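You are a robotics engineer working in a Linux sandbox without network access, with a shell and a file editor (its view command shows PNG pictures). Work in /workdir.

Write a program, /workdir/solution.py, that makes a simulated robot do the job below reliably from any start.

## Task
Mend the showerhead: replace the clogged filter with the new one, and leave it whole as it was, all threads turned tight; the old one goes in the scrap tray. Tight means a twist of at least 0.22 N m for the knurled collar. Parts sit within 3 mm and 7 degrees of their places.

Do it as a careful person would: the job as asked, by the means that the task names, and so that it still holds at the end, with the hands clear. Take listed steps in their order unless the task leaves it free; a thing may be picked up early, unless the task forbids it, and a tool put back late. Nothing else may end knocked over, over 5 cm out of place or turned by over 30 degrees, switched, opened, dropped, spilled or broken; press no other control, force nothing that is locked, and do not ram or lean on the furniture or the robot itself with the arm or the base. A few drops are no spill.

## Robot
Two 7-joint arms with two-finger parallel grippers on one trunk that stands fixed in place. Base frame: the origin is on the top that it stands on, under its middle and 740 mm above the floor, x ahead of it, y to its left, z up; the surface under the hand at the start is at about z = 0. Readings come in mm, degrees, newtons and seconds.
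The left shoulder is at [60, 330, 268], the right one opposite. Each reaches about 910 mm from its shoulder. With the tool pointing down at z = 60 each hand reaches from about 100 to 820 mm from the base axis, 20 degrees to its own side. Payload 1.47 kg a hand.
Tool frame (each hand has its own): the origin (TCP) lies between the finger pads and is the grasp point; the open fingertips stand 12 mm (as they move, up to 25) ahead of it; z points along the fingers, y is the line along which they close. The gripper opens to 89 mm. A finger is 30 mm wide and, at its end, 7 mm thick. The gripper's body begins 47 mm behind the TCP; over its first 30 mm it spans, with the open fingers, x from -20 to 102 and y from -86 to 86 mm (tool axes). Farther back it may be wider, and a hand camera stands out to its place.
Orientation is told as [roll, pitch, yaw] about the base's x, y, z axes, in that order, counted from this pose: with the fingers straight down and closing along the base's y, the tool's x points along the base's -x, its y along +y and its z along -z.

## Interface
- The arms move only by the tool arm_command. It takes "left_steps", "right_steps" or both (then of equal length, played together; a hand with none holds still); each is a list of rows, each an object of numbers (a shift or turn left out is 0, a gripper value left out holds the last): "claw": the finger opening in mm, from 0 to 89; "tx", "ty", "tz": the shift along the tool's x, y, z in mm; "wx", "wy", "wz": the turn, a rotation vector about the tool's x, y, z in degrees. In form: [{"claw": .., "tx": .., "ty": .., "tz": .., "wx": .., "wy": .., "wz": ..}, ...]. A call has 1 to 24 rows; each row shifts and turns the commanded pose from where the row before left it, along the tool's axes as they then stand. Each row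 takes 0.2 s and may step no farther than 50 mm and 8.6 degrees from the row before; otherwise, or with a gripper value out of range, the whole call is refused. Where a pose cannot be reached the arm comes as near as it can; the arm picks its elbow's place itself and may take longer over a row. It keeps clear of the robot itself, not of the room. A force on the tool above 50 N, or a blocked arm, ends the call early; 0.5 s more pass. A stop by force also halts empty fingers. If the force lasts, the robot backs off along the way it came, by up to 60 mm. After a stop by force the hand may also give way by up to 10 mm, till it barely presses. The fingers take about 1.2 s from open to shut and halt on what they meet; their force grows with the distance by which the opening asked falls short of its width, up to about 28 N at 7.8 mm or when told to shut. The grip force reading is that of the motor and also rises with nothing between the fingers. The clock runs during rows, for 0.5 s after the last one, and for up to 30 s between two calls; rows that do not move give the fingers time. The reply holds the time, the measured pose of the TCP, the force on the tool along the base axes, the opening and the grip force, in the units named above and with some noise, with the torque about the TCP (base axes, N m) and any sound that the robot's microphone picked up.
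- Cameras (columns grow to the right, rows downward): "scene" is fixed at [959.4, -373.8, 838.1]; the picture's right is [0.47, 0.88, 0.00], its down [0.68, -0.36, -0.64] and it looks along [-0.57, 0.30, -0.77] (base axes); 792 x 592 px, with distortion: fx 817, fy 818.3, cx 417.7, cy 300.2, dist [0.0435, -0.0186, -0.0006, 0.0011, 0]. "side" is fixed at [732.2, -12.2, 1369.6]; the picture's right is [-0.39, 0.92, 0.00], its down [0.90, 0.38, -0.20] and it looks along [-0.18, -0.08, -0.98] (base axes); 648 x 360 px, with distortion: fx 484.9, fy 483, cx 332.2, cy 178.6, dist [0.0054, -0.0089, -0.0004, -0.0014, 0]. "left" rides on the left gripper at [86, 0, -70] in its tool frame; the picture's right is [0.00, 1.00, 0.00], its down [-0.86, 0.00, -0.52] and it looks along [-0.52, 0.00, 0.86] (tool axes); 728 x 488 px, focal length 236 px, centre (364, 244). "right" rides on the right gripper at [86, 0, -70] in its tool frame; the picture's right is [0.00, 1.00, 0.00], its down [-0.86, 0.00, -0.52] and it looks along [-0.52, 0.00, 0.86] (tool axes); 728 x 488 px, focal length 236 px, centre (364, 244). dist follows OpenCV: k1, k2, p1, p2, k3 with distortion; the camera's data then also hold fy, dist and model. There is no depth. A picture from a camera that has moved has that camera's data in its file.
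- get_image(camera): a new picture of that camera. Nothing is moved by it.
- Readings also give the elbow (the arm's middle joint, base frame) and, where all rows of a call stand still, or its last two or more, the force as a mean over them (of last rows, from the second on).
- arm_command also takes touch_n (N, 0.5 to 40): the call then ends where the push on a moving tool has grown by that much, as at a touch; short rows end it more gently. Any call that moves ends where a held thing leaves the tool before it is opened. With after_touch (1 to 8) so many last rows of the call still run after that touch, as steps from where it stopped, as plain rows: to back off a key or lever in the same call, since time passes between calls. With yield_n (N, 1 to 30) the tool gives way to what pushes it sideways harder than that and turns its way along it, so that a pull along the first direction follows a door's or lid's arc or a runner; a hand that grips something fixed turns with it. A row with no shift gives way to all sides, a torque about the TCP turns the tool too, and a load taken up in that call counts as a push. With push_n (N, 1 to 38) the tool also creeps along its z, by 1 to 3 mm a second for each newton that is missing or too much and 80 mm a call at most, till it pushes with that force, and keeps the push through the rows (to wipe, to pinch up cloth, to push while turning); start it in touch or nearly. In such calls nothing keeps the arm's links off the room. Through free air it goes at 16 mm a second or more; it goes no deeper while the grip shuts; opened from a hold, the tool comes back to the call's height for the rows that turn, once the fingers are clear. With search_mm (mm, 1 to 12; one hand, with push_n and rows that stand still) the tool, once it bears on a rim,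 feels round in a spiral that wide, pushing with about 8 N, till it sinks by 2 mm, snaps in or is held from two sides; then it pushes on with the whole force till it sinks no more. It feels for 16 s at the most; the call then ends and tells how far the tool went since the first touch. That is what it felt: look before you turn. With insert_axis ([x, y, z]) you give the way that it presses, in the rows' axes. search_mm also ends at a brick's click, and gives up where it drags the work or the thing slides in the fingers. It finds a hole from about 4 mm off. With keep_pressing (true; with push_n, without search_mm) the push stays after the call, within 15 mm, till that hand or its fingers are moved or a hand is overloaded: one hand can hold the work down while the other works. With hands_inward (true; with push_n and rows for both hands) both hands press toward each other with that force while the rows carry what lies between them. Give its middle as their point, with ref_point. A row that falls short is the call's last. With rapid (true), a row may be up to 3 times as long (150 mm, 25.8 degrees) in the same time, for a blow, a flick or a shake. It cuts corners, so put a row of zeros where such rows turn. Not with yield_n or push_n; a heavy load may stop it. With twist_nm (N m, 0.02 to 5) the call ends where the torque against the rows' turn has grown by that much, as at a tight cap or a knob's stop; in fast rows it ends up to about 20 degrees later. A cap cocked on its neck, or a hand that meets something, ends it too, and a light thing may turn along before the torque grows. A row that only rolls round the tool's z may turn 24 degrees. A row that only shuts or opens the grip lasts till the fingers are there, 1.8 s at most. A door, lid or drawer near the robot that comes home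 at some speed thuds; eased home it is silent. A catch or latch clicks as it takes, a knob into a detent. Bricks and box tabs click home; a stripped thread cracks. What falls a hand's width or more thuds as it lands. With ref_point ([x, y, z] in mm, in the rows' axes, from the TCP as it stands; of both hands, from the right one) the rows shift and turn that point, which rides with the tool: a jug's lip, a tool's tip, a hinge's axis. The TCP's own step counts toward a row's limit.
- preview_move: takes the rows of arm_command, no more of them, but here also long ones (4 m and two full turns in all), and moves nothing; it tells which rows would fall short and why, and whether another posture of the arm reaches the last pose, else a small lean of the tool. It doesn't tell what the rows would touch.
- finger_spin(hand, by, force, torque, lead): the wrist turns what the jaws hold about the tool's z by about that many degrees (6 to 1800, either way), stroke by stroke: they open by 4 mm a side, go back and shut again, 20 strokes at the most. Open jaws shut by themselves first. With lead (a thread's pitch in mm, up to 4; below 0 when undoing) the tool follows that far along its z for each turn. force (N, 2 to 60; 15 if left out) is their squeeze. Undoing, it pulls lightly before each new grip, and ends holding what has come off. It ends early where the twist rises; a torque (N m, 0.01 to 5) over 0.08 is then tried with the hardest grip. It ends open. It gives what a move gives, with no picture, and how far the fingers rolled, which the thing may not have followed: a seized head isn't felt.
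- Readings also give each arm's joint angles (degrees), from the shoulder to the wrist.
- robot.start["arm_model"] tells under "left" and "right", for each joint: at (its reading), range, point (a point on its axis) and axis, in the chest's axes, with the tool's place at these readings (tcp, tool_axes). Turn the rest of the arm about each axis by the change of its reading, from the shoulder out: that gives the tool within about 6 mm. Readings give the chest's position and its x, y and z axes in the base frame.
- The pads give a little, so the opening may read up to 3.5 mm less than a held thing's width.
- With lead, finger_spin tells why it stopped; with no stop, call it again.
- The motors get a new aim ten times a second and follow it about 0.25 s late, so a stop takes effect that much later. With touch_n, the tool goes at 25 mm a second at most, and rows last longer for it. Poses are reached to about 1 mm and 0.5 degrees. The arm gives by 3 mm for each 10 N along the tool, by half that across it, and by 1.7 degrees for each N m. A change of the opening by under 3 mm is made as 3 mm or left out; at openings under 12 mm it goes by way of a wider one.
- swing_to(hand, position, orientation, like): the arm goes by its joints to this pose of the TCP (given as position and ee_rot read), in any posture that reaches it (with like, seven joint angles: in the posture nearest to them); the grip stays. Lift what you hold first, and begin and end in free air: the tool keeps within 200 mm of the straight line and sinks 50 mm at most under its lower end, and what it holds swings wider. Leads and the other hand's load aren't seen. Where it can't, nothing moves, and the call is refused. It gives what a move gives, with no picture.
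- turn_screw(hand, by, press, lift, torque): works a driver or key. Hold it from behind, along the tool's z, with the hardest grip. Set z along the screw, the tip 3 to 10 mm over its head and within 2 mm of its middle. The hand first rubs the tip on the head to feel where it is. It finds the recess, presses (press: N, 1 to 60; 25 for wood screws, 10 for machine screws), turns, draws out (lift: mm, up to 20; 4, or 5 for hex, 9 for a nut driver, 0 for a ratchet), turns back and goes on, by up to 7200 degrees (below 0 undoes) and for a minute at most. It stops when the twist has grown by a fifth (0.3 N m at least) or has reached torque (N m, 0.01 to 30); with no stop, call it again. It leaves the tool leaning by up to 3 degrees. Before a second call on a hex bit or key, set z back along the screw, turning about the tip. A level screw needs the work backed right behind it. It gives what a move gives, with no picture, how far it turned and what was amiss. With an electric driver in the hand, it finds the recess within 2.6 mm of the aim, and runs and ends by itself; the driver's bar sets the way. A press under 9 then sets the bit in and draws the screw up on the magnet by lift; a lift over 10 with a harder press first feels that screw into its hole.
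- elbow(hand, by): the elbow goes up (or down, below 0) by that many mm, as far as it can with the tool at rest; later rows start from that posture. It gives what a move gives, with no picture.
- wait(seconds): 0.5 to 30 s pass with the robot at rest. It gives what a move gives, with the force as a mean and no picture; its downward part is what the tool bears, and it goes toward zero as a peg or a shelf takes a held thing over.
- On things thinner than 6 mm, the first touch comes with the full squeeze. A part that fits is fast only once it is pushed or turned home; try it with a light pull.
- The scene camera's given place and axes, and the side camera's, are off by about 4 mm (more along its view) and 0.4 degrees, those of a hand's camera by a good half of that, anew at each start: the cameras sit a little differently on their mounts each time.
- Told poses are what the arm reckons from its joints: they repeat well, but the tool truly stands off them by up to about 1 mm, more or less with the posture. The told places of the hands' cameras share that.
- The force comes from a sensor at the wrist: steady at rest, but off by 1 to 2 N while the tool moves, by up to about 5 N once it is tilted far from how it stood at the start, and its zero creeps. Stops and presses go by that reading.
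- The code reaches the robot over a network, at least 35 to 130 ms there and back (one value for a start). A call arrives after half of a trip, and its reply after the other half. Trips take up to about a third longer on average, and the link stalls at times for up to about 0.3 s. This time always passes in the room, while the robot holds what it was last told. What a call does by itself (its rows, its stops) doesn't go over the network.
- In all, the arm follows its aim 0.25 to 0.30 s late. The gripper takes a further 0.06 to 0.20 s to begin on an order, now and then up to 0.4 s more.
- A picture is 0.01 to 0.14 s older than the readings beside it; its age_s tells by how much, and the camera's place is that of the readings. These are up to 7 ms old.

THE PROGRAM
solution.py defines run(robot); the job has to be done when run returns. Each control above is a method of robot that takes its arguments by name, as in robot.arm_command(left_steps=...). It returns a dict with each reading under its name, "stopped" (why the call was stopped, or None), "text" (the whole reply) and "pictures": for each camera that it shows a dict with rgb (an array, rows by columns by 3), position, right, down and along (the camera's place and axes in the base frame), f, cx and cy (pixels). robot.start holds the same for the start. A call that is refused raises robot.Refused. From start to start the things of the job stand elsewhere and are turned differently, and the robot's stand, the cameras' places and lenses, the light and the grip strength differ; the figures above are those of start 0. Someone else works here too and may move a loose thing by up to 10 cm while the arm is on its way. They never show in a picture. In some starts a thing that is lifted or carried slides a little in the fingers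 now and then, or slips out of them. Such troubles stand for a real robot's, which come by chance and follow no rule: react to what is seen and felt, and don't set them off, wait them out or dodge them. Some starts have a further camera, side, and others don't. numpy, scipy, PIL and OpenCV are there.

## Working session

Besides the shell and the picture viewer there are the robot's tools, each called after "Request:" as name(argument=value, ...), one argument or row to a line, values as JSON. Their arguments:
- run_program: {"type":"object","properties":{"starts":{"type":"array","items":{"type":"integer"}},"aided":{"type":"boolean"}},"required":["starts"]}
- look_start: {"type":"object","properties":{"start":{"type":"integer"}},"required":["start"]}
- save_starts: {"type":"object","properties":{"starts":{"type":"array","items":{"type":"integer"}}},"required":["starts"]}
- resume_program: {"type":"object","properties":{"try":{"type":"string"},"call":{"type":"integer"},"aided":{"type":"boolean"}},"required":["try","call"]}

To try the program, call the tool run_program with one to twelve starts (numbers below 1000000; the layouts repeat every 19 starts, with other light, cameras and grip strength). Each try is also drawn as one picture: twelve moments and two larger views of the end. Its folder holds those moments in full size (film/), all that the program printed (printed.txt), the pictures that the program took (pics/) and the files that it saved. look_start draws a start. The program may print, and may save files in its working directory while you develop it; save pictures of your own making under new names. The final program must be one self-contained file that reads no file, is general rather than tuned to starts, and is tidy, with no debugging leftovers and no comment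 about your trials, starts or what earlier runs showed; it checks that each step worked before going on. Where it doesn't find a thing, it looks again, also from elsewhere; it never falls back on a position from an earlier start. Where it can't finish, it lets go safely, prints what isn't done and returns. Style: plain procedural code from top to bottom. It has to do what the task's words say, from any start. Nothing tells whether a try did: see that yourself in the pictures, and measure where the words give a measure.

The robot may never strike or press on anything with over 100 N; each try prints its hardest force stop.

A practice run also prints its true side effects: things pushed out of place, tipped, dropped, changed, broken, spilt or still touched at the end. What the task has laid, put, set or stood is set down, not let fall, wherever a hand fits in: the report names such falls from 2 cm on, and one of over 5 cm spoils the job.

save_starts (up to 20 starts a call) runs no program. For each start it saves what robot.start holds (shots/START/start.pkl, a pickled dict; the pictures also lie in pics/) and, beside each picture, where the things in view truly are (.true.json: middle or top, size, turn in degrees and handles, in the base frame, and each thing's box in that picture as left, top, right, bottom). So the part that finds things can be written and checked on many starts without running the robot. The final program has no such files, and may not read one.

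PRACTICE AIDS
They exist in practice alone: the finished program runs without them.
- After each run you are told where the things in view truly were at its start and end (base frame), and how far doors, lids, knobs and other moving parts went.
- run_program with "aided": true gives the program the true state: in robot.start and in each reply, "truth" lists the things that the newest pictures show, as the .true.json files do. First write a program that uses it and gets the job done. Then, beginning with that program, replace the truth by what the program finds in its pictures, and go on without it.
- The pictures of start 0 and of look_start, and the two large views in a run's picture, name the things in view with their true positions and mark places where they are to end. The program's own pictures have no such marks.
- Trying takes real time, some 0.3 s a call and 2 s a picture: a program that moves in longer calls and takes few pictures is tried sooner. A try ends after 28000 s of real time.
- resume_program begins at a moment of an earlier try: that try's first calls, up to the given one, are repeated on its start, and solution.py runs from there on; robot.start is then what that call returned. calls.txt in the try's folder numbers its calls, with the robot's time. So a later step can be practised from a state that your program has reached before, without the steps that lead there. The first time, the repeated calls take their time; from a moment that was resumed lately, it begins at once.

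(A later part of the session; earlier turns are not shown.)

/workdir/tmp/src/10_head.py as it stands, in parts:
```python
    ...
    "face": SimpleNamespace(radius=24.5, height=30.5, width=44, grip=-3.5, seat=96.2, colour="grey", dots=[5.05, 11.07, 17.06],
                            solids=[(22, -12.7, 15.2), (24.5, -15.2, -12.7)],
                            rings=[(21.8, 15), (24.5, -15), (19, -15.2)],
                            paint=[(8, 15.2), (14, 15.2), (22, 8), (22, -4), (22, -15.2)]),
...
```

View /workdir/tmp/m0.png

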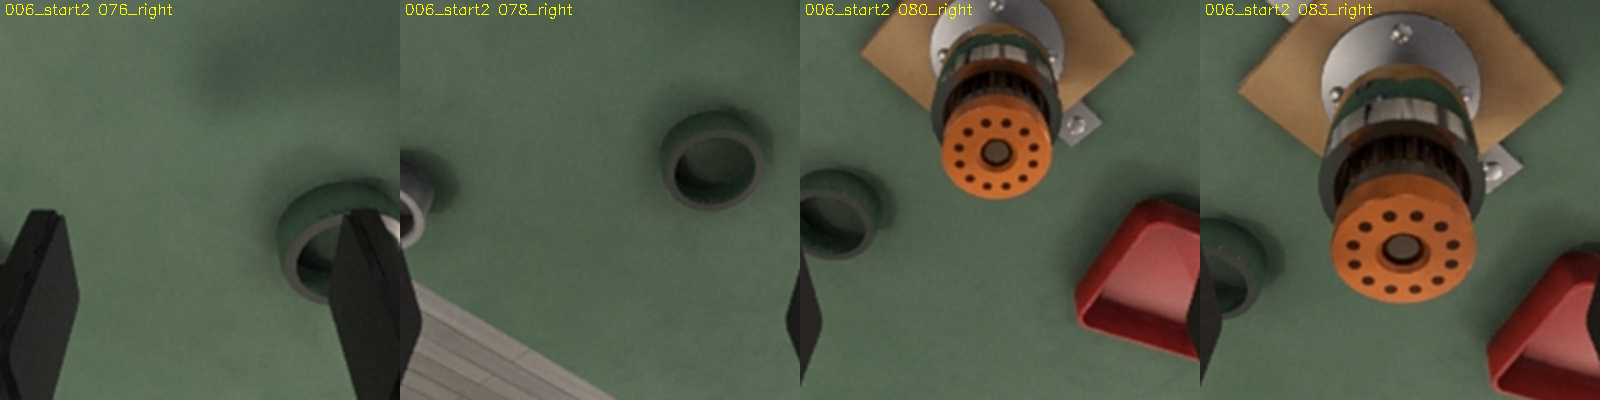

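```bash
cd /workdir; sed -i 's/rings=\[(21.8, 15), (24.5, -15)/rings=[(20.6, 14.9), (24.7, -14.6)/; s/solids=\[(22, -12.7, 15.2), (24.5, -15.2, -12.7)\]/solids=[(22.1, -12.7, 15.2), (24.7, -15.2, -12.7)]/' tmp/src/10_head.py; python3 tmp/t_dims2.py | head -12; tail -32 runs/008_start0/printed.txt | cut -c1-170; echo; cut -c1-150 runs/009_start0/printed.txt | head -40; echo; cut -c1-150 runs/010_start0/printed.txt | head -30
```

```text
face [[1.1, -1.6, 43.6], [0.2, -0.6, 20.1], [0.2, -0.6, 20.0], [-0.1, -0.6, 20.4], [-0.4, -0.6, 70.1], [0.4, -0.5, 70.6], [0.7, -0.5, 20.2], [0.9, -0.6, 20.0], [0.5, 0.5, 63.6]]
   dots 97 36 36 [1.] [0.79] -0.05
   dots 100 36 36 [1.] [0.78] -0.02
   dots 102 36 36 [1.] [0.8] -0.05
   dots 107 36 36 [1.] [0.69] 0.07
   dots 111 36 36 [1.] [0.84] -0.04
   dots 207 36 36 [1.] [0.86] 0.01
   dots 211 36 36 [1.] [0.72] 0.01
   dots 215 36 36 [1.] [0.79] -0.05
   dots 221 36 36 [1.] [0.76] -0.05
face ring (20.6, 14.9) 435 [(0.371, 20.6, 14.9), (0.362, 20.4, 14.9), (0.354, 20.8, 14.9), (0.352, 20.6, 15.2)]
face ring (24.7, -14.6) 257 [(0.413, 24.5, -15.2), (0.41, 24.7, -14.9), (0.41, 24.5, -15.5), (0.408, 24.7, -14.6)]
      {'name': 'knurled collar', 'centre': [400.0, -75.0, 84.0], 'size': [58.0, 58.0, 20.0], 'yaw': 2.0, 'tilt': 0, 'foot_top_z': [74.0, 94.0]}
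open t 272.0 p [399.0, -75.3, 98.3] rot [0.0, -0.2, -125.0] F [-0.7, -0.1, 0.2] T [0.0, -0.1, -0.02] w 67.6 ff 0.1 j [30.4, 3.2, 6.5, 136.7, -0.6, 40.3, -17.7] stop None
goto t 275.9 p [400.9, -74.4, 97.3] rot [0.2, 0.1, -4.7] F [-0.8, -0.3, 0.1] T [0.05, -0.11, -0.01] w 67.6 ff 0.0 j [24.9, 3.7, 11.9, 136.5, -0.9, 39.9, -137.8] stop None
shut t 277.9 p [400.9, -75.2, 97.4] rot [0.1, 0.1, -4.9] F [-2.0, -2.7, 1.3] T [-0.12, -0.07, -0.01] w 57.7 ff 27.6 j [24.9, 3.6, 11.9, 136.6, -1.0, 39.9, -137.7] stop No
turn t 280.6 p [398.5, -76.4, 96.8] rot [0.0, -0.2, -124.8] F [-6.9, -6.2, 4.0] T [-0.1, -0.08, 0.03] w 57.7 ff 27.9 j [28.4, 3.3, 8.5, 137.0, -0.9, 39.9, -17.7] stop Non
      {'name': 'knurled collar', 'centre': [400.0, -75.0, 83.0], 'size': [58.0, 58.0, 20.0], 'yaw': -118.0, 'tilt': 0, 'foot_top_z': [73.0, 93.0]}
open t 282.5 p [398.4, -76.4, 96.8] rot [0.0, -0.2, -124.8] F [-0.5, -0.4, 0.2] T [0.04, -0.08, -0.01] w 67.6 ff 0.0 j [28.4, 3.3, 8.5, 137.0, -0.9, 39.9, -17.6] stop Non
goto t 286.2 p [402.7, -73.2, 96.8] rot [0.4, -0.1, -5.0] F [-0.7, -0.1, 0.2] T [0.01, -0.09, -0.01] w 67.6 ff 0.1 j [22.7, 4.0, 14.1, 136.3, -1.2, 39.5, -137.4] stop Non
shut t 288.0 p [402.9, -75.0, 97.4] rot [0.1, -0.1, -5.0] F [-1.9, -4.7, 1.9] T [0.05, -0.15, -0.01] w 57.2 ff 27.0 j [22.7, 3.8, 13.9, 136.3, -1.4, 39.8, -137.4] stop No
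turn t 290.7 p [399.1, -75.4, 96.9] rot [0.1, -0.3, -124.7] F [-7.4, -5.1, 1.1] T [-0.05, -0.17, 0.01] w 55.9 ff 24.3 j [26.7, 3.5, 10.3, 136.7, -1.2, 40.1, -17.4] stop N
      {'name': 'knurled collar', 'centre': [400.0, -75.0, 83.0], 'size': [58.0, 58.0, 20.0], 'yaw': 129.0, 'tilt': 0, 'foot_top_z': [73.0, 93.0]}
open t 292.6 p [399.0, -75.4, 96.9] rot [0.1, -0.3, -124.7] F [-0.7, -0.4, 0.2] T [0.05, -0.11, -0.01] w 68.4 ff 0.0 j [26.7, 3.5, 10.3, 136.7, -1.3, 40.1, -17.4] stop No
goto t 296.3 p [403.9, -72.1, 98.4] rot [0.6, -0.1, -5.3] F [-0.8, -0.2, 0.2] T [0.02, -0.12, -0.03] w 68.4 ff 0.1 j [21.0, 4.0, 15.8, 136.1, -1.2, 39.6, -137.1] stop Non
shut t 298.1 p [403.8, -75.4, 98.4] rot [0.2, 0.0, -5.6] F [-1.0, -6.4, 2.7] T [-0.17, -0.05, 0.05] w 55.9 ff 27.0 j [20.9, 3.9, 15.6, 136.1, -1.4, 40.0, -136.9] stop Non
turn t 300.8 p [396.6, -78.5, 97.7] rot [-0.1, -0.7, -125.1] F [-14.9, -13.1, 4.8] T [-0.22, -0.15, 0.02] w 55.9 ff 27.9 j [24.9, 3.0, 11.9, 137.0, -1.1, 40.7, -17.3] sto
      {'name': 'knurled collar', 'centre': [400.0, -75.0, 82.0], 'size': [58.0, 58.0, 20.0], 'yaw': 10.0, 'tilt': 0, 'foot_top_z': [72.0, 92.0]}
open t 302.7 p [396.5, -78.5, 97.7] rot [-0.1, -0.6, -125.1] F [-0.6, -0.3, 0.3] T [0.03, -0.1, -0.02] w 68.4 ff 0.1 j [24.9, 3.0, 11.9, 137.1, -1.1, 40.6, -17.3] stop No
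goto t 306.6 p [407.4, -69.5, 100.9] rot [1.1, -0.6, -5.0] F [-2.1, -2.5, -0.3] T [-0.01, -0.12, -0.04] w 68.9 ff 1.1 j [19.5, 4.1, 17.2, 135.8, -1.2, 39.1, -137.4] stop 
shut t 308.6 p [407.7, -75.6, 101.8] rot [0.2, -0.2, -5.3] F [-3.5, -15.5, 5.1] T [-0.42, -0.09, 0.14] w 55.9 ff 27.9 j [19.4, 3.9, 16.8, 135.6, -1.7, 40.4, -137.3] stop 
turn t 311.4 p [398.7, -76.4, 100.8] rot [-0.6, -0.8, -125.2] F [-17.0, -14.6, -1.2] T [-0.29, 0.18, 0.04] w 55.9 ff 28.1 j [23.5, 3.2, 13.3, 136.1, -0.7, 41.7, -17.6] st
      {'name': 'knurled collar', 'centre': [400.0, -75.0, 82.0], 'size': [58.0, 58.0, 20.0], 'yaw': -20.0, 'tilt': 0, 'foot_top_z': [72.0, 92.0]}
open t 313.4 p [398.6, -76.5, 100.8] rot [-0.6, -0.7, -125.2] F [-0.8, -0.2, 0.3] T [0.03, -0.12, -0.01] w 68.4 ff 0.0 j [23.4, 3.2, 13.3, 136.2, -0.6, 41.6, -17.6] stop 
goto t 317.3 p [408.3, -68.6, 107.6] rot [1.0, -1.4, -4.7] F [-1.9, -3.5, 1.3] T [-0.06, -0.08, -0.02] w 69.2 ff 1.9 j [19.2, 3.1, 17.7, 135.7, -1.7, 39.7, -137.1] stop N
shut t 319.4 p [408.9, -76.0, 110.3] rot [0.3, -1.1, -5.0] F [-6.7, -18.3, 11.4] T [-0.49, 0.16, 0.15] w 54.9 ff 27.0 j [18.9, 2.5, 17.3, 135.7, -1.9, 40.9, -137.3] stop 
turn t 321.6 p [399.6, -67.5, 116.1] rot [0.1, 0.6, -82.0] F [-5.1, -1.4, 1.3] T [0.03, 0.02, -0.08] w 43.7 ff 27.6 j [21.0, 1.7, 16.6, 135.2, -0.1, 42.7, -60.4] stop sto
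       {'stopped in row 8 (right hand)': 'the held thing left the tool; the commanded pose is now the measured one'}
      {'name': 'knurled collar', 'centre': [400.0, -75.0, 82.0], 'size': [58.0, 58.0, 20.0], 'yaw': -32.0, 'tilt': 0, 'foot_top_z': [72.0, 92.0]}
    {'name': 'new filter', 'centre': [401.0, -75.0, 74.0], 'size': [36.0, 36.0, 60.0], 'yaw': 73.0, 'tilt': 0, 'foot_top_z': [44.0, 104.0]}
    {'name': 'spray face', 'centre': [401.0, -75.0, 96.0], 'size': [49.0, 49.0, 30.0], 'yaw': -32.0, 'tilt': 0, 'foot_top_z': [81.0, 112.0]}
    {'name': 'knurled collar', 'centre': [400.0, -75.0, 82.0], 'size': [58.0, 58.0, 20.0], 'yaw': -32.0, 'tilt': 0, 'foot_top_z': [72.0, 92.0]}
    {'name': 'scrap tray', 'top': [696.0, -2.0, 4.0], 'size': [124.0, 94.0], 'yaw': -7.0}
    {'name': 'scrap tray', 'centre': [696.0, -2.0, 14.0], 'size': [130.0, 100.0, 28.0], 'yaw': -7.0, 'tilt': 0, 'foot_top_z': [0.0, 28.0]}

every row is in reach
cmd t 268.9 p [399.6, -75.1, 96.1] rot [-0.1, 0.2, -4.7] F [-3.4, -0.4, 3.2] T [0.02, -0.08, -0.03] w 57.7 ff 26.8 j [27.3, 3.7, 9.6, 136.7, -0.8, 39.
turn t 270.8 p [399.0, -75.1, 95.4] rot [-0.1, -0.1, -124.7] F [-5.4, -2.5, 4.1] T [0.04, -0.15, 0.01] w 57.7 ff 26.8 j [30.7, 3.6, 6.2, 136.9, -0.5, 
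      {'name': 'knurled collar', 'centre': [400.0, -75.0, 84.0], 'size': [58.0, 58.0, 20.0], 'yaw': 2.0, 'tilt': 0, 'foot_top_z': [74.0, 94.0]}
regrip t 275.6 p [399.9, -75.0, 94.2] rot [0.0, 0.2, -4.8] F [-0.8, -0.4, 0.5] T [0.02, -0.12, -0.01] w 57.7 ff 26.9 j [24.8, 4.0, 12.0, 136.7, -1.1, 
turn t 277.4 p [398.8, -75.5, 93.7] rot [0.0, 0.0, -125.2] F [-4.2, -2.0, 1.6] T [0.05, -0.15, 0.02] w 57.7 ff 27.1 j [28.6, 3.8, 8.3, 137.0, -0.9, 39
      {'name': 'knurled collar', 'centre': [400.0, -75.0, 83.0], 'size': [58.0, 58.0, 20.0], 'yaw': -119.0, 'tilt': 0, 'foot_top_z': [73.0, 93.0]}
regrip t 282.5 p [400.1, -75.1, 93.8] rot [0.1, -0.1, -4.7] F [-0.7, -0.2, 0.5] T [0.02, -0.1, -0.03] w 57.7 ff 26.9 j [22.6, 4.0, 14.2, 136.9, -1.5, 
turn t 284.4 p [398.7, -75.7, 92.9] rot [0.1, -0.1, -125.0] F [-4.1, -1.9, 2.3] T [-0.1, -0.07, 0.03] w 57.7 ff 27.4 j [26.8, 3.8, 10.1, 137.2, -1.2, 
      {'name': 'knurled collar', 'centre': [400.0, -75.0, 83.0], 'size': [58.0, 58.0, 20.0], 'yaw': 121.0, 'tilt': 0, 'foot_top_z': [73.0, 93.0]}
regrip t 289.0 p [400.2, -75.2, 92.3] rot [0.2, -0.2, -4.7] F [-0.7, -0.5, 0.7] T [0.1, -0.01, -0.03] w 57.7 ff 27.5 j [20.8, 4.1, 16.0, 137.2, -1.7, 
turn t 290.9 p [398.7, -75.9, 91.6] rot [0.2, 0.0, -125.0] F [-3.4, -1.4, 0.3] T [-0.11, -0.07, 0.03] w 57.7 ff 27.5 j [25.4, 4.0, 11.6, 137.3, -1.6, 
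      {'name': 'knurled collar', 'centre': [400.0, -75.0, 82.0], 'size': [58.0, 58.0, 20.0], 'yaw': 1.0, 'tilt': 0, 'foot_top_z': [72.0, 92.0]}
regrip t 295.4 p [400.3, -75.0, 91.8] rot [0.0, 0.1, -4.8] F [-0.8, -0.3, 0.5] T [0.02, -0.11, 0.0] w 57.7 ff 27.1 j [19.3, 4.4, 17.5, 136.8, -2.0, 39
turn t 297.3 p [398.6, -75.6, 91.1] rot [0.0, -0.2, -125.2] F [-4.3, -1.8, 1.9] T [0.04, -0.15, 0.02] w 57.7 ff 27.0 j [24.2, 4.2, 12.7, 137.1, -1.5, 
      {'name': 'knurled collar', 'centre': [400.0, -75.0, 81.0], 'size': [58.0, 58.0, 20.0], 'yaw': -120.0, 'tilt': 0, 'foot_top_z': [71.0, 91.0]}
regrip t 302.1 p [400.3, -75.0, 91.5] rot [0.1, 0.0, -4.7] F [-0.8, -0.2, 0.5] T [0.02, -0.11, -0.02] w 57.7 ff 27.5 j [18.0, 4.4, 18.8, 137.0, -2.1, 
turn t 304.2 p [398.7, -75.8, 90.9] rot [0.1, -0.2, -125.1] F [-5.1, -3.5, 2.1] T [0.03, -0.19, 0.02] w 57.7 ff 27.4 j [23.2, 4.2, 13.8, 137.1, -1.9, 
      {'name': 'knurled collar', 'centre': [400.0, -75.0, 81.0], 'size': [58.0, 58.0, 20.0], 'yaw': 119.0, 'tilt': 0, 'foot_top_z': [71.0, 91.0]}
regrip t 309.1 p [399.9, -75.0, 90.6] rot [0.2, -0.1, -4.9] F [-1.2, -0.5, 0.9] T [0.06, -0.01, 0.02] w 57.7 ff 27.2 j [16.9, 4.5, 19.9, 137.2, -2.3, 
turn t 311.0 p [398.9, -75.3, 90.0] rot [0.2, -0.2, -124.9] F [-4.2, -2.0, 2.0] T [-0.1, -0.01, 0.02] w 57.7 ff 27.6 j [22.3, 4.5, 14.6, 137.1, -2.1, 
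      {'name': 'knurled collar', 'centre': [400.0, -75.0, 80.0], 'size': [58.0, 58.0, 20.0], 'yaw': -1.0, 'tilt': 0, 'foot_top_z': [70.0, 90.0]}
regrip t 315.4 p [400.3, -75.0, 89.4] rot [0.2, 0.0, -4.8] F [-0.8, -0.5, 0.7] T [0.12, -0.03, -0.03] w 58.0 ff 26.4 j [15.9, 4.8, 20.9, 137.1, -2.4, 
turn t 317.3 p [398.5, -75.8, 88.7] rot [0.1, -0.2, -125.0] F [-5.0, -3.6, 0.7] T [-0.19, -0.15, 0.03] w 58.0 ff 27.2 j [21.6, 4.6, 15.3, 137.2, -2.3,
      {'name': 'knurled collar', 'centre': [400.0, -75.0, 79.0], 'size': [58.0, 58.0, 20.0], 'yaw': -121.0, 'tilt': 0, 'foot_top_z': [69.0, 89.0]}
regrip t 322.2 p [400.2, -75.0, 88.8] rot [0.2, 0.0, -4.8] F [-1.0, -0.4, 0.5] T [0.14, -0.1, 0.02] w 58.0 ff 26.8 j [15.1, 4.8, 21.6, 137.2, -2.6, 38
slow t 323.6 p [400.2, -75.0, 88.8] rot [0.3, 0.0, -7.7] F [-0.8, -0.6, 0.4] T [-0.02, -0.16, -0.06] w 58.0 ff 26.7 j [15.3, 4.8, 21.5, 137.2, -2.5, 3
slow t 325.1 p [400.2, -75.1, 88.8] rot [0.3, 0.0, -10.7] F [-0.8, -0.7, 0.1] T [0.03, -0.19, -0.05] w 58.0 ff 26.8 j [15.4, 4.8, 21.3, 137.3, -2.5, 3
slow t 326.6 p [400.2, -75.1, 88.8] rot [0.3, 0.1, -13.6] F [-1.8, -1.3, 0.6] T [0.27, -0.18, 0.01] w 58.0 ff 26.7 j [15.5, 4.8, 21.2, 137.2, -2.4, 38
slow t 328.1 p [400.2, -75.2, 88.7] rot [0.3, 0.1, -16.7] F [-1.5, -1.2, 1.0] T [0.13, -0.04, -0.02] w 58.0 ff 27.1 j [15.7, 4.8, 21.0, 137.3, -2.3, 3
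slow t 329.6 p [400.2, -75.2, 88.7] rot [0.3, 0.1, -20.0] F [-2.1, -2.2, 2.8] T [-0.21, -0.12, -0.03] w 58.0 ff 26.8 j [15.8, 4.8, 20.8, 137.2, -2.3, 
slow t 331.2 p [400.1, -75.3, 88.7] rot [0.2, 0.1, -22.9] F [0.2, 1.6, 0.3] T [-0.15, 0.01, 0.01] w 58.0 ff 26.6 j [16.0, 4.8, 20.7, 137.2, -2.4, 38.2
slow t 332.7 p [400.1, -75.3, 88.6] rot [0.1, 0.1, -25.9] F [0.2, 1.0, 0.2] T [0.37, -0.2, -0.01] w 58.0 ff 27.4 j [16.2, 4.8, 20.5, 137.1, -2.5, 38.3
slow t 334.2 p [400.1, -75.3, 88.6] rot [0.0, 0.1, -28.6] F [-2.6, -2.4, 2.7] T [-0.07, -0.22, -0.05] w 58.0 ff 26.7 j [16.3, 4.9, 20.4, 137.1, -2.6, 
slow t 335.7 p [400.1, -75.3, 88.5] rot [-0.1, 0.1, -32.0] F [-2.9, -3.0, 2.6] T [0.31, -0.33, -0.04] w 58.0 ff 27.1 j [16.5, 4.9, 20.2, 137.0, -2.6, 
slow t 337.3 p [400.1, -75.4, 88.5] rot [0.0, 0.1, -34.7] F [1.5, 2.1, 0.2] T [-0.3, 0.11, 0.0] w 58.0 ff 27.0 j [16.6, 4.9, 20.1, 137.0, -2.5, 38.5, 
      {'name': 'knurled collar', 'centre': [400.0, -75.0, 79.0], 'size': [58.0, 58.0, 20.0], 'yaw': -151.0, 'tilt': 0, 'foot_top_z': [69.0, 89.0]}
      {'name': 'spray face', 'centre': [401.0, -75.0, 96.0], 'size': [49.0, 49.0, 30.0], 'yaw': -1.0, 'tilt': 0, 'foot_top_z': [81.0, 112.0]}
slow t 338.9 p [400.1, -75.4, 88.5] rot [-0.3, 0.1, -37.7] F [-5.4, -6.0, 4.4] T [-0.08, -0.16, -0.03] w 58.0 ff 27.5 j [16.8, 5.0, 20.0, 136.8, -2.7,
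slow t 340.4 p [400.1, -75.5, 88.5] rot [-0.1, 0.2, -40.6] F [-2.1, -3.4, 0.2] T [0.42, -0.41, -0.01] w 57.7 ff 26.7 j [16.9, 4.9, 19.8, 137.0, -2.4, 

-158.1 58.0 26.5 0.52 [0.3, 0.27, 0.26, -0.1] 108.0 [400.0, -75.0, 79.0]
-161.8 58.0 27.3 0.53 [0.03, 0.14, -0.11, 0.06] 108.0 [400.0, -75.0, 79.0]
-166.2 57.7 26.8 0.43 [0.23, -0.27, 0.05, 0.05] 108.0 [400.0, -75.0, 79.0]
-170.1 57.2 25.6 0.33 [-0.21, -0.01, -0.04, -0.4] 108.0 [400.0, -75.0, 79.0]
-174.9 56.4 23.4 -0.28 [-0.41, -0.44, -0.21, -0.19] 108.0 [400.0, -75.0, 79.0]
-177.4 55.9 22.9 0.76 [0.45, 0.4, 0.32, 0.15] 108.0 [400.0, -75.0, 79.0]
178.2 57.2 25.2 0.74 [0.46, 0.47, 0.51, 0.48] 108.0 [400.0, -75.0, 79.0]
174.4 57.7 26.5 0.72 [0.37, 0.21, 0.29, 0.38] 107.0 [400.0, -75.0, 79.0]
170.3 58.0 27.2 0.64 [0.29, 0.21, 0.35, 0.17] 107.0 [400.0, -75.0, 79.0]
166.3 58.0 27.5 0.53 [0.38, 0.18, 0.02, 0.09] 107.0 [400.0, -75.0, 79.0]
162.1 57.7 27.1 0.41 [0.22, 0.26, -0.14, 0.03] 107.0 [400.0, -75.0, 79.0]
157.7 57.2 25.1 0.29 [0.22, 0.1, -0.26, -0.35] 107.0 [400.0, -75.0, 79.0]
153.4 56.4 23.3 0.09 [0.05, -0.1, -0.11, 0.09] 107.0 [400.0, -75.0, 79.0]
150.8 56.4 23.3 0.76 [0.51, 0.36, 0.4, 0.41] 107.0 [400.0, -75.0, 79.0]
146.5 57.2 24.9 0.73 [0.41, 0.18, 0.29, 0.29] 107.0 [400.0, -75.0, 79.0]
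142.4 57.7 26.4 0.63 [0.33, 0.25, 0.24, 0.19] 106.0 [400.0, -75.0, 79.0]
138.2 58.0 27.2 0.54 [0.22, 0.14, 0.11, 0.06] 106.0 [400.0, -75.0, 79.0]
134.1 58.0 27.3 0.43 [0.33, 0.07, -0.04, -0.04] 106.0 [400.0, -75.0, 79.0]
130.0 57.7 26.7 0.33 [0.08, -0.15, -0.03, -0.09] 106.0 [400.0, -75.0, 79.0]
125.3 56.7 24.8 0.09 [0.02, -0.26, -0.33, -0.26] 106.0 [400.0, -75.0, 79.0]
```

```bash
cd /workdir; ls; ls tmp tmp/src runs; cat tmp/src/10_head.py; cat tmp/src/20_plan.py
```

```text
pics
runs
shots
solution.py
start0
tmp
runs:
002_start2
003_start2
004_start2
005_start2
006_start2
007_start0
008_start0
009_start0
010_start0
011_start0
012_start0
013_start0
014_start0

tmp:
a.png
b.png
dev.py
g1.py
g2.py
g3.py
g4.py
geo.py
lib.py
m.py
m0.png
m1.png
m2.png
m3.png
mont.py
src
t_col.py
t_dims.py
t_dims2.py
t_fit.py
t_kin.py
t_mask.py
t_start.py

tmp/src:
10_head.py
20_plan.py
30_see.py
40_move.py
"""Replace the showerhead's clogged filter. Lengths are in mm, angles in degrees, forces in N.

A pose is [x, y, z, roll, pitch, yaw] of the TCP in the base frame; a pitch above zero raises the hand's camera.
"""
from types import SimpleNamespace

import cv2
import numpy as np
from scipy.optimize import least_squares
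from scipy.spatial.transform import Rotation

UP = np.array([0.0, 0.0, 1.0])
TOOL_DOWN = np.diag([-1.0, 1.0, -1.0])
SHOULDER = {"left": np.array([60.0, 330.0, 268.0]), "right": np.array([60.0, -330.0, 268.0])}
OTHER = {"left": "right", "right": "left"}

# Maps of the table: corner, cell size and number of cells each way.
CORNER, CELL, CELLS = np.array([-900.0, -1100.0]), 4.0, 550
MARGINS = (3, 10, 22)
BLOCKED = 1000.0

# Colours as log(red / green) and log(blue / green) under a light that shows the mat in its own colour.
COLOURS = {"mat": (-0.23, -0.19), "grey": (0.0, 0.0), "wood": (0.21, -0.32), "blue": (-0.44, 0.43),
           "red": (1.0, -0.06), "cream": (0.05, -0.09), "orange": (0.47, -0.45), "brown": (0.14, -0.17)}

# The parts are round. Heights count from a part's middle. solids: (radius, from, to); rings: the edges that show,
# (radius, height); paint: rings of its own colour; width: between the pads; grip: height of the fingertips in a
# grip from above; seat: height of its middle above the table when it is in the showerhead.
FILTER = dict(radius=18, height=60, width=35, grip=9, seat=74, dots=[], solids=[(17.5, -30, 22), (5, 22, 30)],
              rings=[(16.8, 22), (17.4, 14.8), (17.8, -22.4), (18, -30), (3.8, 29.1)],
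              paint=[(11, 22), (17.8, 19), (17.8, -27), (2, 30), (5, 26)])
SHAPES = {
    "collar": SimpleNamespace(radius=29, height=20.5, width=57, grip=-7.5, seat=79, colour=None, dots=[],
                              solids=[(28.9, -10.2, 10.2)], paint=[],
                              rings=[(27.4, 10.2), (22.5, 10.2), (28.6, -9.4), (22.5, -10.2)]),
    "face": SimpleNamespace(radius=24.5, height=30.5, width=44, grip=-3.5, seat=96.2, colour="grey", dots=[5.05, 11.07, 17.06],
                            solids=[(22.1, -12.7, 15.2), (24.7, -15.2, -12.7)],
                            rings=[(20.6, 14.9), (24.7, -14.6), (19, -15.2)],
                            paint=[(8, 15.2), (14, 15.2), (22, 8), (22, -4), (22, -15.2)]),
    "disc": SimpleNamespace(radius=18, height=9, width=35, grip=-3.5, seat=101.5, colour="orange", dots=[12.7],
                            solids=[(18, -4.5, 4.5)], rings=[(18, 4.2), (5.5, 3.5), (18, -4), (5.5, -3.5)],
                            paint=[(9, 4.5), (16.5, 4.5), (17.8, 0), (9, -4.5), (16.5, -4.5)]),
    "old filter": SimpleNamespace(colour="brown", **FILTER),
    "new filter": SimpleNamespace(colour="blue", **FILTER),
}
PLATE_TOP, TRAY_FLOOR, TRAY_RIM, CLUTTER_TOP = 10, 4, 28, 265
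LEAFLET_HALF_WIDTH, LEAFLET_HALF_DEPTH, LEAFLET_TOP, LEAFLET_SLOPE = 210, 96, 265, 1.73

job = SimpleNamespace()


class Trouble(Exception):
    """A step did not work, and may be tried again."""


class GiveUp(Exception):
    """The job cannot be finished."""


def unit(v):
    return v / np.maximum(np.linalg.norm(v, axis=-1, keepdims=True), 1e-9)


def dot(a, b):
    return (a * b).sum(-1)


def heading(degrees):
    a = np.radians(degrees)
    return np.stack([np.cos(a), np.sin(a), 0 * a], -1)


def angle_between(a, b):
    return np.degrees(np.arccos(np.clip(dot(a, b), -1, 1)))


def turn(yaw):
    return Rotation.from_euler("z", yaw, degrees=True).as_matrix()


def tool_axes(pose):
    return Rotation.from_euler("xyz", np.asarray(pose)[..., 3:], degrees=True).as_matrix() @ TOOL_DOWN


def raised(pose, by):
    return pose + np.array([0, 0, by, 0, 0, 0])


# ---------------------------------------------------------------- the robot's shape and the room around it

def fingertip(width):
    """How far the fingertips stand ahead of the TCP at this opening."""
    return np.sqrt(55 ** 2 - (width / 2 - 9) ** 2) - 30


def hand_boxes(width):
    """The hand as boxes (low corner, high corner) in the tool's axes: four for the fingers, two for their links."""
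    half, end = width / 2, fingertip(width)
    boxes = []
    for x, inner, outer, back, front in ((15, half, half + 8, end - 18, end), (15, half, half + 14, end - 45, end - 18),
                                         (18, half * 0.8, max(58, half + 42), -90, end - 45)):
        boxes += [((-x, side * inner, back), (x, side * outer, front)) for side in (1, -1)]
    return boxes + [((-36, -58, -150), (36, 58, -55)), ((30, -16, -110), (104, 16, -58)),
                    ((-60, -22, -125), (-25, 22, -75)), ((-42, -42, -200), (42, 42, -150))]


def box_points(low, high, step=20):
    counts = [int(np.ceil(abs(b - a) / step)) + 1 for a, b in zip(low, high)]
    index = np.indices(counts).reshape(3, -1).T
    last = np.array(counts) - 1
    outside = ((index == 0) | (index == last)).any(1)
    return np.array(low) + index[outside] / last * (np.array(high) - low)


def arm_model(hand, poses):
    """For poses reached with the elbow up: the arm's balls (x, y, z, radius) and its leeway to any limit."""
    axes = tool_axes(poses)
    x, z = axes[..., 0], axes[..., 2]
    centre = poses[:, :3] - 247 * z - SHOULDER[hand]
    wrist = centre
    for _ in range(5):
        out = unit(wrist * [1, 1, 0])
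        across = np.cross(UP, out)
        span = np.linalg.norm(wrist, axis=1)
        fit = np.clip(span, 100, 648)
        upper = np.arctan2(dot(wrist, out), wrist[:, 2]) - np.arccos((fit ** 2 - 34716) / (595.4 * fit))
        fore = upper + np.arccos((fit ** 2 - 211967) / 209104) + np.radians(12.75)
        forearm = np.sin(fore)[:, None] * out + np.cos(fore)[:, None] * UP
        hinge = np.cross(forearm, z)
        bend = np.degrees(np.arctan2(dot(hinge, across), dot(forearm, z)))
        hinge = hinge + 0.05 * across
        offset = unit(np.cross(z, hinge))
        wrist = centre - 76 * offset
    azimuth = np.degrees(np.arctan2(out[:, 1], out[:, 0]))
    leeway = np.min([(640 - span) / 2, (span - 140) / 2, 166 - angle_between(x, offset), 2 * (bend - 4),
                     165 - np.abs(azimuth), 120 - np.degrees(upper), dot(wrist, out) - 100], axis=0)
    elbow = 297.7 * (np.sin(upper)[:, None] * out + np.cos(upper)[:, None] * UP)
    balls = [(elbow * t, 62) for t in (0.3, 0.65, 1)] + [(wrist - forearm * d, 55) for d in (270, 200, 130, 60, 0)]
    balls += [(centre + z * d, r) for d, r in ((0, 55), (80, 52), (155, 72), (220, 62))]
    balls += [(centre + 172 * z + 85 * x, 30)]
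    return np.stack([np.c_[p + SHOULDER[hand], np.full(len(p), r)] for p, r in balls], 1), leeway


def cell_of(points):
    return np.clip(np.rint((np.asarray(points)[..., :2] - CORNER) / CELL).astype(np.int32), 0, CELLS - 1)


def map_at(grid, points):
    cell = cell_of(points)
    return grid[cell[..., 0], cell[..., 1]]


def cell_centres():
    return (CORNER + CELL * np.indices((CELLS, CELLS)).transpose(1, 2, 0)).astype(np.float32)


def grown(grid, by):
    size = 2 * int(np.ceil(by / CELL)) + 1
    return cv2.dilate(grid, cv2.getStructuringElement(cv2.MORPH_ELLIPSE, (size, size)))


def in_axes_of(place, points):
    """Coordinates of points along and across a thing that stands at place = (x, y, yaw)."""
    local = (points[..., :2] - place[:2]) @ turn(place[2])[:2, :2]
    return local[..., 0], local[..., 1]


def stand_heights():
    """Heights of the robot's own mast and columns."""
    x, y = cell_centres().transpose(2, 0, 1)
    heights = 70.0 * (np.hypot(x, y) < 47)
    heights[(x > -108) & (x < 70) & (abs(y) < 29)] = 116
    pole = (x < 22) & (x > -260) & (abs(y) < 23)
    heights[pole] = np.maximum(heights, 116 + (22 - x) / 0.26)[pole]
    for shoulder in SHOULDER.values():
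        away = np.hypot(x - shoulder[0], y - shoulder[1])
        heights[(x > -45) & (x < 60) & (abs(y - shoulder[1]) < 30)] = 75
        heights[away < 65] = np.maximum(heights, 12)[away < 65]
        heights[away < 50] = 200
    return heights.astype(np.float32)


def set_room(heights):
    """Keeps the heights of what stands fixed, grown by each margin."""
    job.room = {m: grown(np.where(heights > 0, heights + m, 0).astype(np.float32), m) for m in MARGINS + (55,)}


def height_map(margin, skip):
    """The room's heights with the showerhead, the tray and the loose parts put in, but for those in skip."""
    posts = [(job.head, 70, 14), (job.head, 29, 112)] if "head" not in skip else []
    for name, part in job.parts.items():
        if part.where in ("table", "tray") and name not in skip:
            posts += [(centre, radius, top) for centre, radius, top in outline_posts(name, part)]
    heights = job.room[margin].copy()
    for centre, radius, top in posts:
        (i, j), n = cell_of(centre), int((radius + margin) / CELL) + 1
        patch = np.s_[max(i - n, 0):i + n + 1, max(j - n, 0):j + n + 1]
        inside = np.linalg.norm(job.cells[patch] - centre[:2], axis=-1) < radius + margin
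        heights[patch] = np.maximum(heights[patch], inside * (top + margin))
    if job.tray is not None:
        (i, j), n = cell_of(job.tray), int((85 + margin) / CELL)
        patch = np.s_[max(i - n, 0):i + n + 1, max(j - n, 0):j + n + 1]
        u, v = in_axes_of(job.tray, job.cells[patch])
        rim = abs(np.maximum(abs(u) - 63, abs(v) - 48)) < 2 + margin
        heights[patch] = np.maximum(heights[patch], rim * (TRAY_RIM + margin))
    return heights


def outline_posts(name, part):
    """Upright cylinders (middle, radius, top) that cover a part however it lies."""
    shape = SHAPES[name]
    upright = abs(part.axis[2])
    lying = np.sqrt(max(0, 1 - upright ** 2))
    top = part.centre[2] + upright * shape.height / 2 + lying * shape.radius
    reach = lying * max(shape.height / 2 - shape.radius / 2, 0) * unit(part.axis * [1, 1, 0])
    return [(part.centre + side * reach, shape.radius + 3 * lying, top) for side in (1, -1)]


def pose_costs(hand, poses, width, skip=(), load=None):
    """0 for poses with plenty of room, more for tight ones, BLOCKED for those that hit something or are out of reach."""
    poses = np.atleast_2d(poses)
    balls, leeway = arm_model(hand, poses)
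    costs = np.where(leeway < 0, BLOCKED, np.clip(12 - leeway, 0, None) / 4)
    links = balls[:, 3:9]
    costs[(links[..., 2] < np.maximum(map_at(job.room[55], links), 75)).any(1)] = BLOCKED
    inside = map_at(job.inside, balls)
    costs += 3 * (inside[:, 2:] < 30).any(1) + BLOCKED * (inside[:, 7:] < -120).any(1)
    live = np.flatnonzero(costs < BLOCKED)
    boxes = [box_points(*box) for box in hand_boxes(width)] + ([load] if load is not None else [])
    fingers = sum(len(points) for points in boxes[:4])
    points = poses[live, None, :3] + np.vstack(boxes) @ tool_axes(poses[live]).transpose(0, 2, 1)
    cell, z = cell_of(points), points[..., 2]
    costs[live] += BLOCKED * ((z[:, :fingers] < -2).any(1) | (z[:, fingers:] < 5).any(1))
    for margin, cost in zip(MARGINS, (BLOCKED, 4, 1)):
        heights = height_map(margin, skip)[cell[..., 0], cell[..., 1]]
        costs[live] += cost * ((heights > 0) & (z < heights)).any(1)
    return np.minimum(costs, BLOCKED)


def arm_gaps(hand, poses, other_poses):
    """The least distance between this arm at any of the poses and the other arm, for each of its poses."""
    mine = arm_model(hand, np.atleast_2d(poses))[0].reshape(-1, 4)
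    others = arm_model(OTHER[hand], np.atleast_2d(other_poses))[0]
    return np.array([(np.linalg.norm(balls[:, None, :3] - mine[:, :3], axis=-1) - balls[:, 3:] - mine[:, 3]).min()
                     for balls in others])


def between(corners, step, degrees):
    """Poses along straight lines through the corners, the first one left out."""
    poses = []
    for a, b in zip(corners, corners[1:]):
        count = int(np.ceil(max(np.linalg.norm((b - a)[:3]) / step, np.linalg.norm((b - a)[3:]) / degrees, 1)))
        poses += [a + (b - a) * (i + 1) / count for i in range(count)]
    return np.array(poses)


def plan_routes(hand, goal, width, skip=(), load=None, mind_other=False):
    """Clear ways from where the hand is to the goal, as lists of corner poses, the best first."""
    start = job.aim[hand]
    found = []
    for spread in (0, 120, 260, 400):
        routes = []
        for wrap in (-360, 0, 360):
            end = goal + [0, 0, 0, 0, 0, wrap + 360 * np.round((start[5] - goal[5]) / 360)]
            if abs(end[5] - start[5]) > 420:
                continue
            top = max(start[2], end[2])
            for lift in (0, 30, 70, 130, 200, 300) * (4 if spread else 1):
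                a, b = raised(start, top + lift - start[2]), raised(end, top + lift - end[2])
                via = (a + b) / 2 + np.r_[job.dice.uniform(-spread, spread, 2), 0, 0, 0, 0]
                via[3:5] *= job.dice.integers(2)
                via[5] += job.dice.uniform(-0.5, 0.5) * (abs(b[5] - a[5]) + spread / 3)
                routes.append([start, a, via, b, end] if spread else [start, a, b, end])
        samples = [between(route, 15, 8) for route in routes]
        reachable = [i for i, s in enumerate(samples) if (arm_model(hand, s[len(s) // 6:])[1] >= 0).all()]
        for i in reachable:
            costs = pose_costs(hand, samples[i], width, skip, load)
            leaving = np.argmax(costs < BLOCKED)
            if leaving > 6 or (costs[leaving:] >= BLOCKED).any():
                continue
            if mind_other and arm_gaps(OTHER[hand], job.aim[OTHER[hand]], samples[i][3:]).min(initial=99) < 10:
                continue
            found.append((len(costs) + 2 * costs[leaving:].sum() + 20 * leaving, costs[leaving:].max(), routes[i]))
        found.sort(key=lambda item: item[0])
        if found and (found[0][1] < 4 or spread):
            break
    return [route for _, _, route in found]
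```

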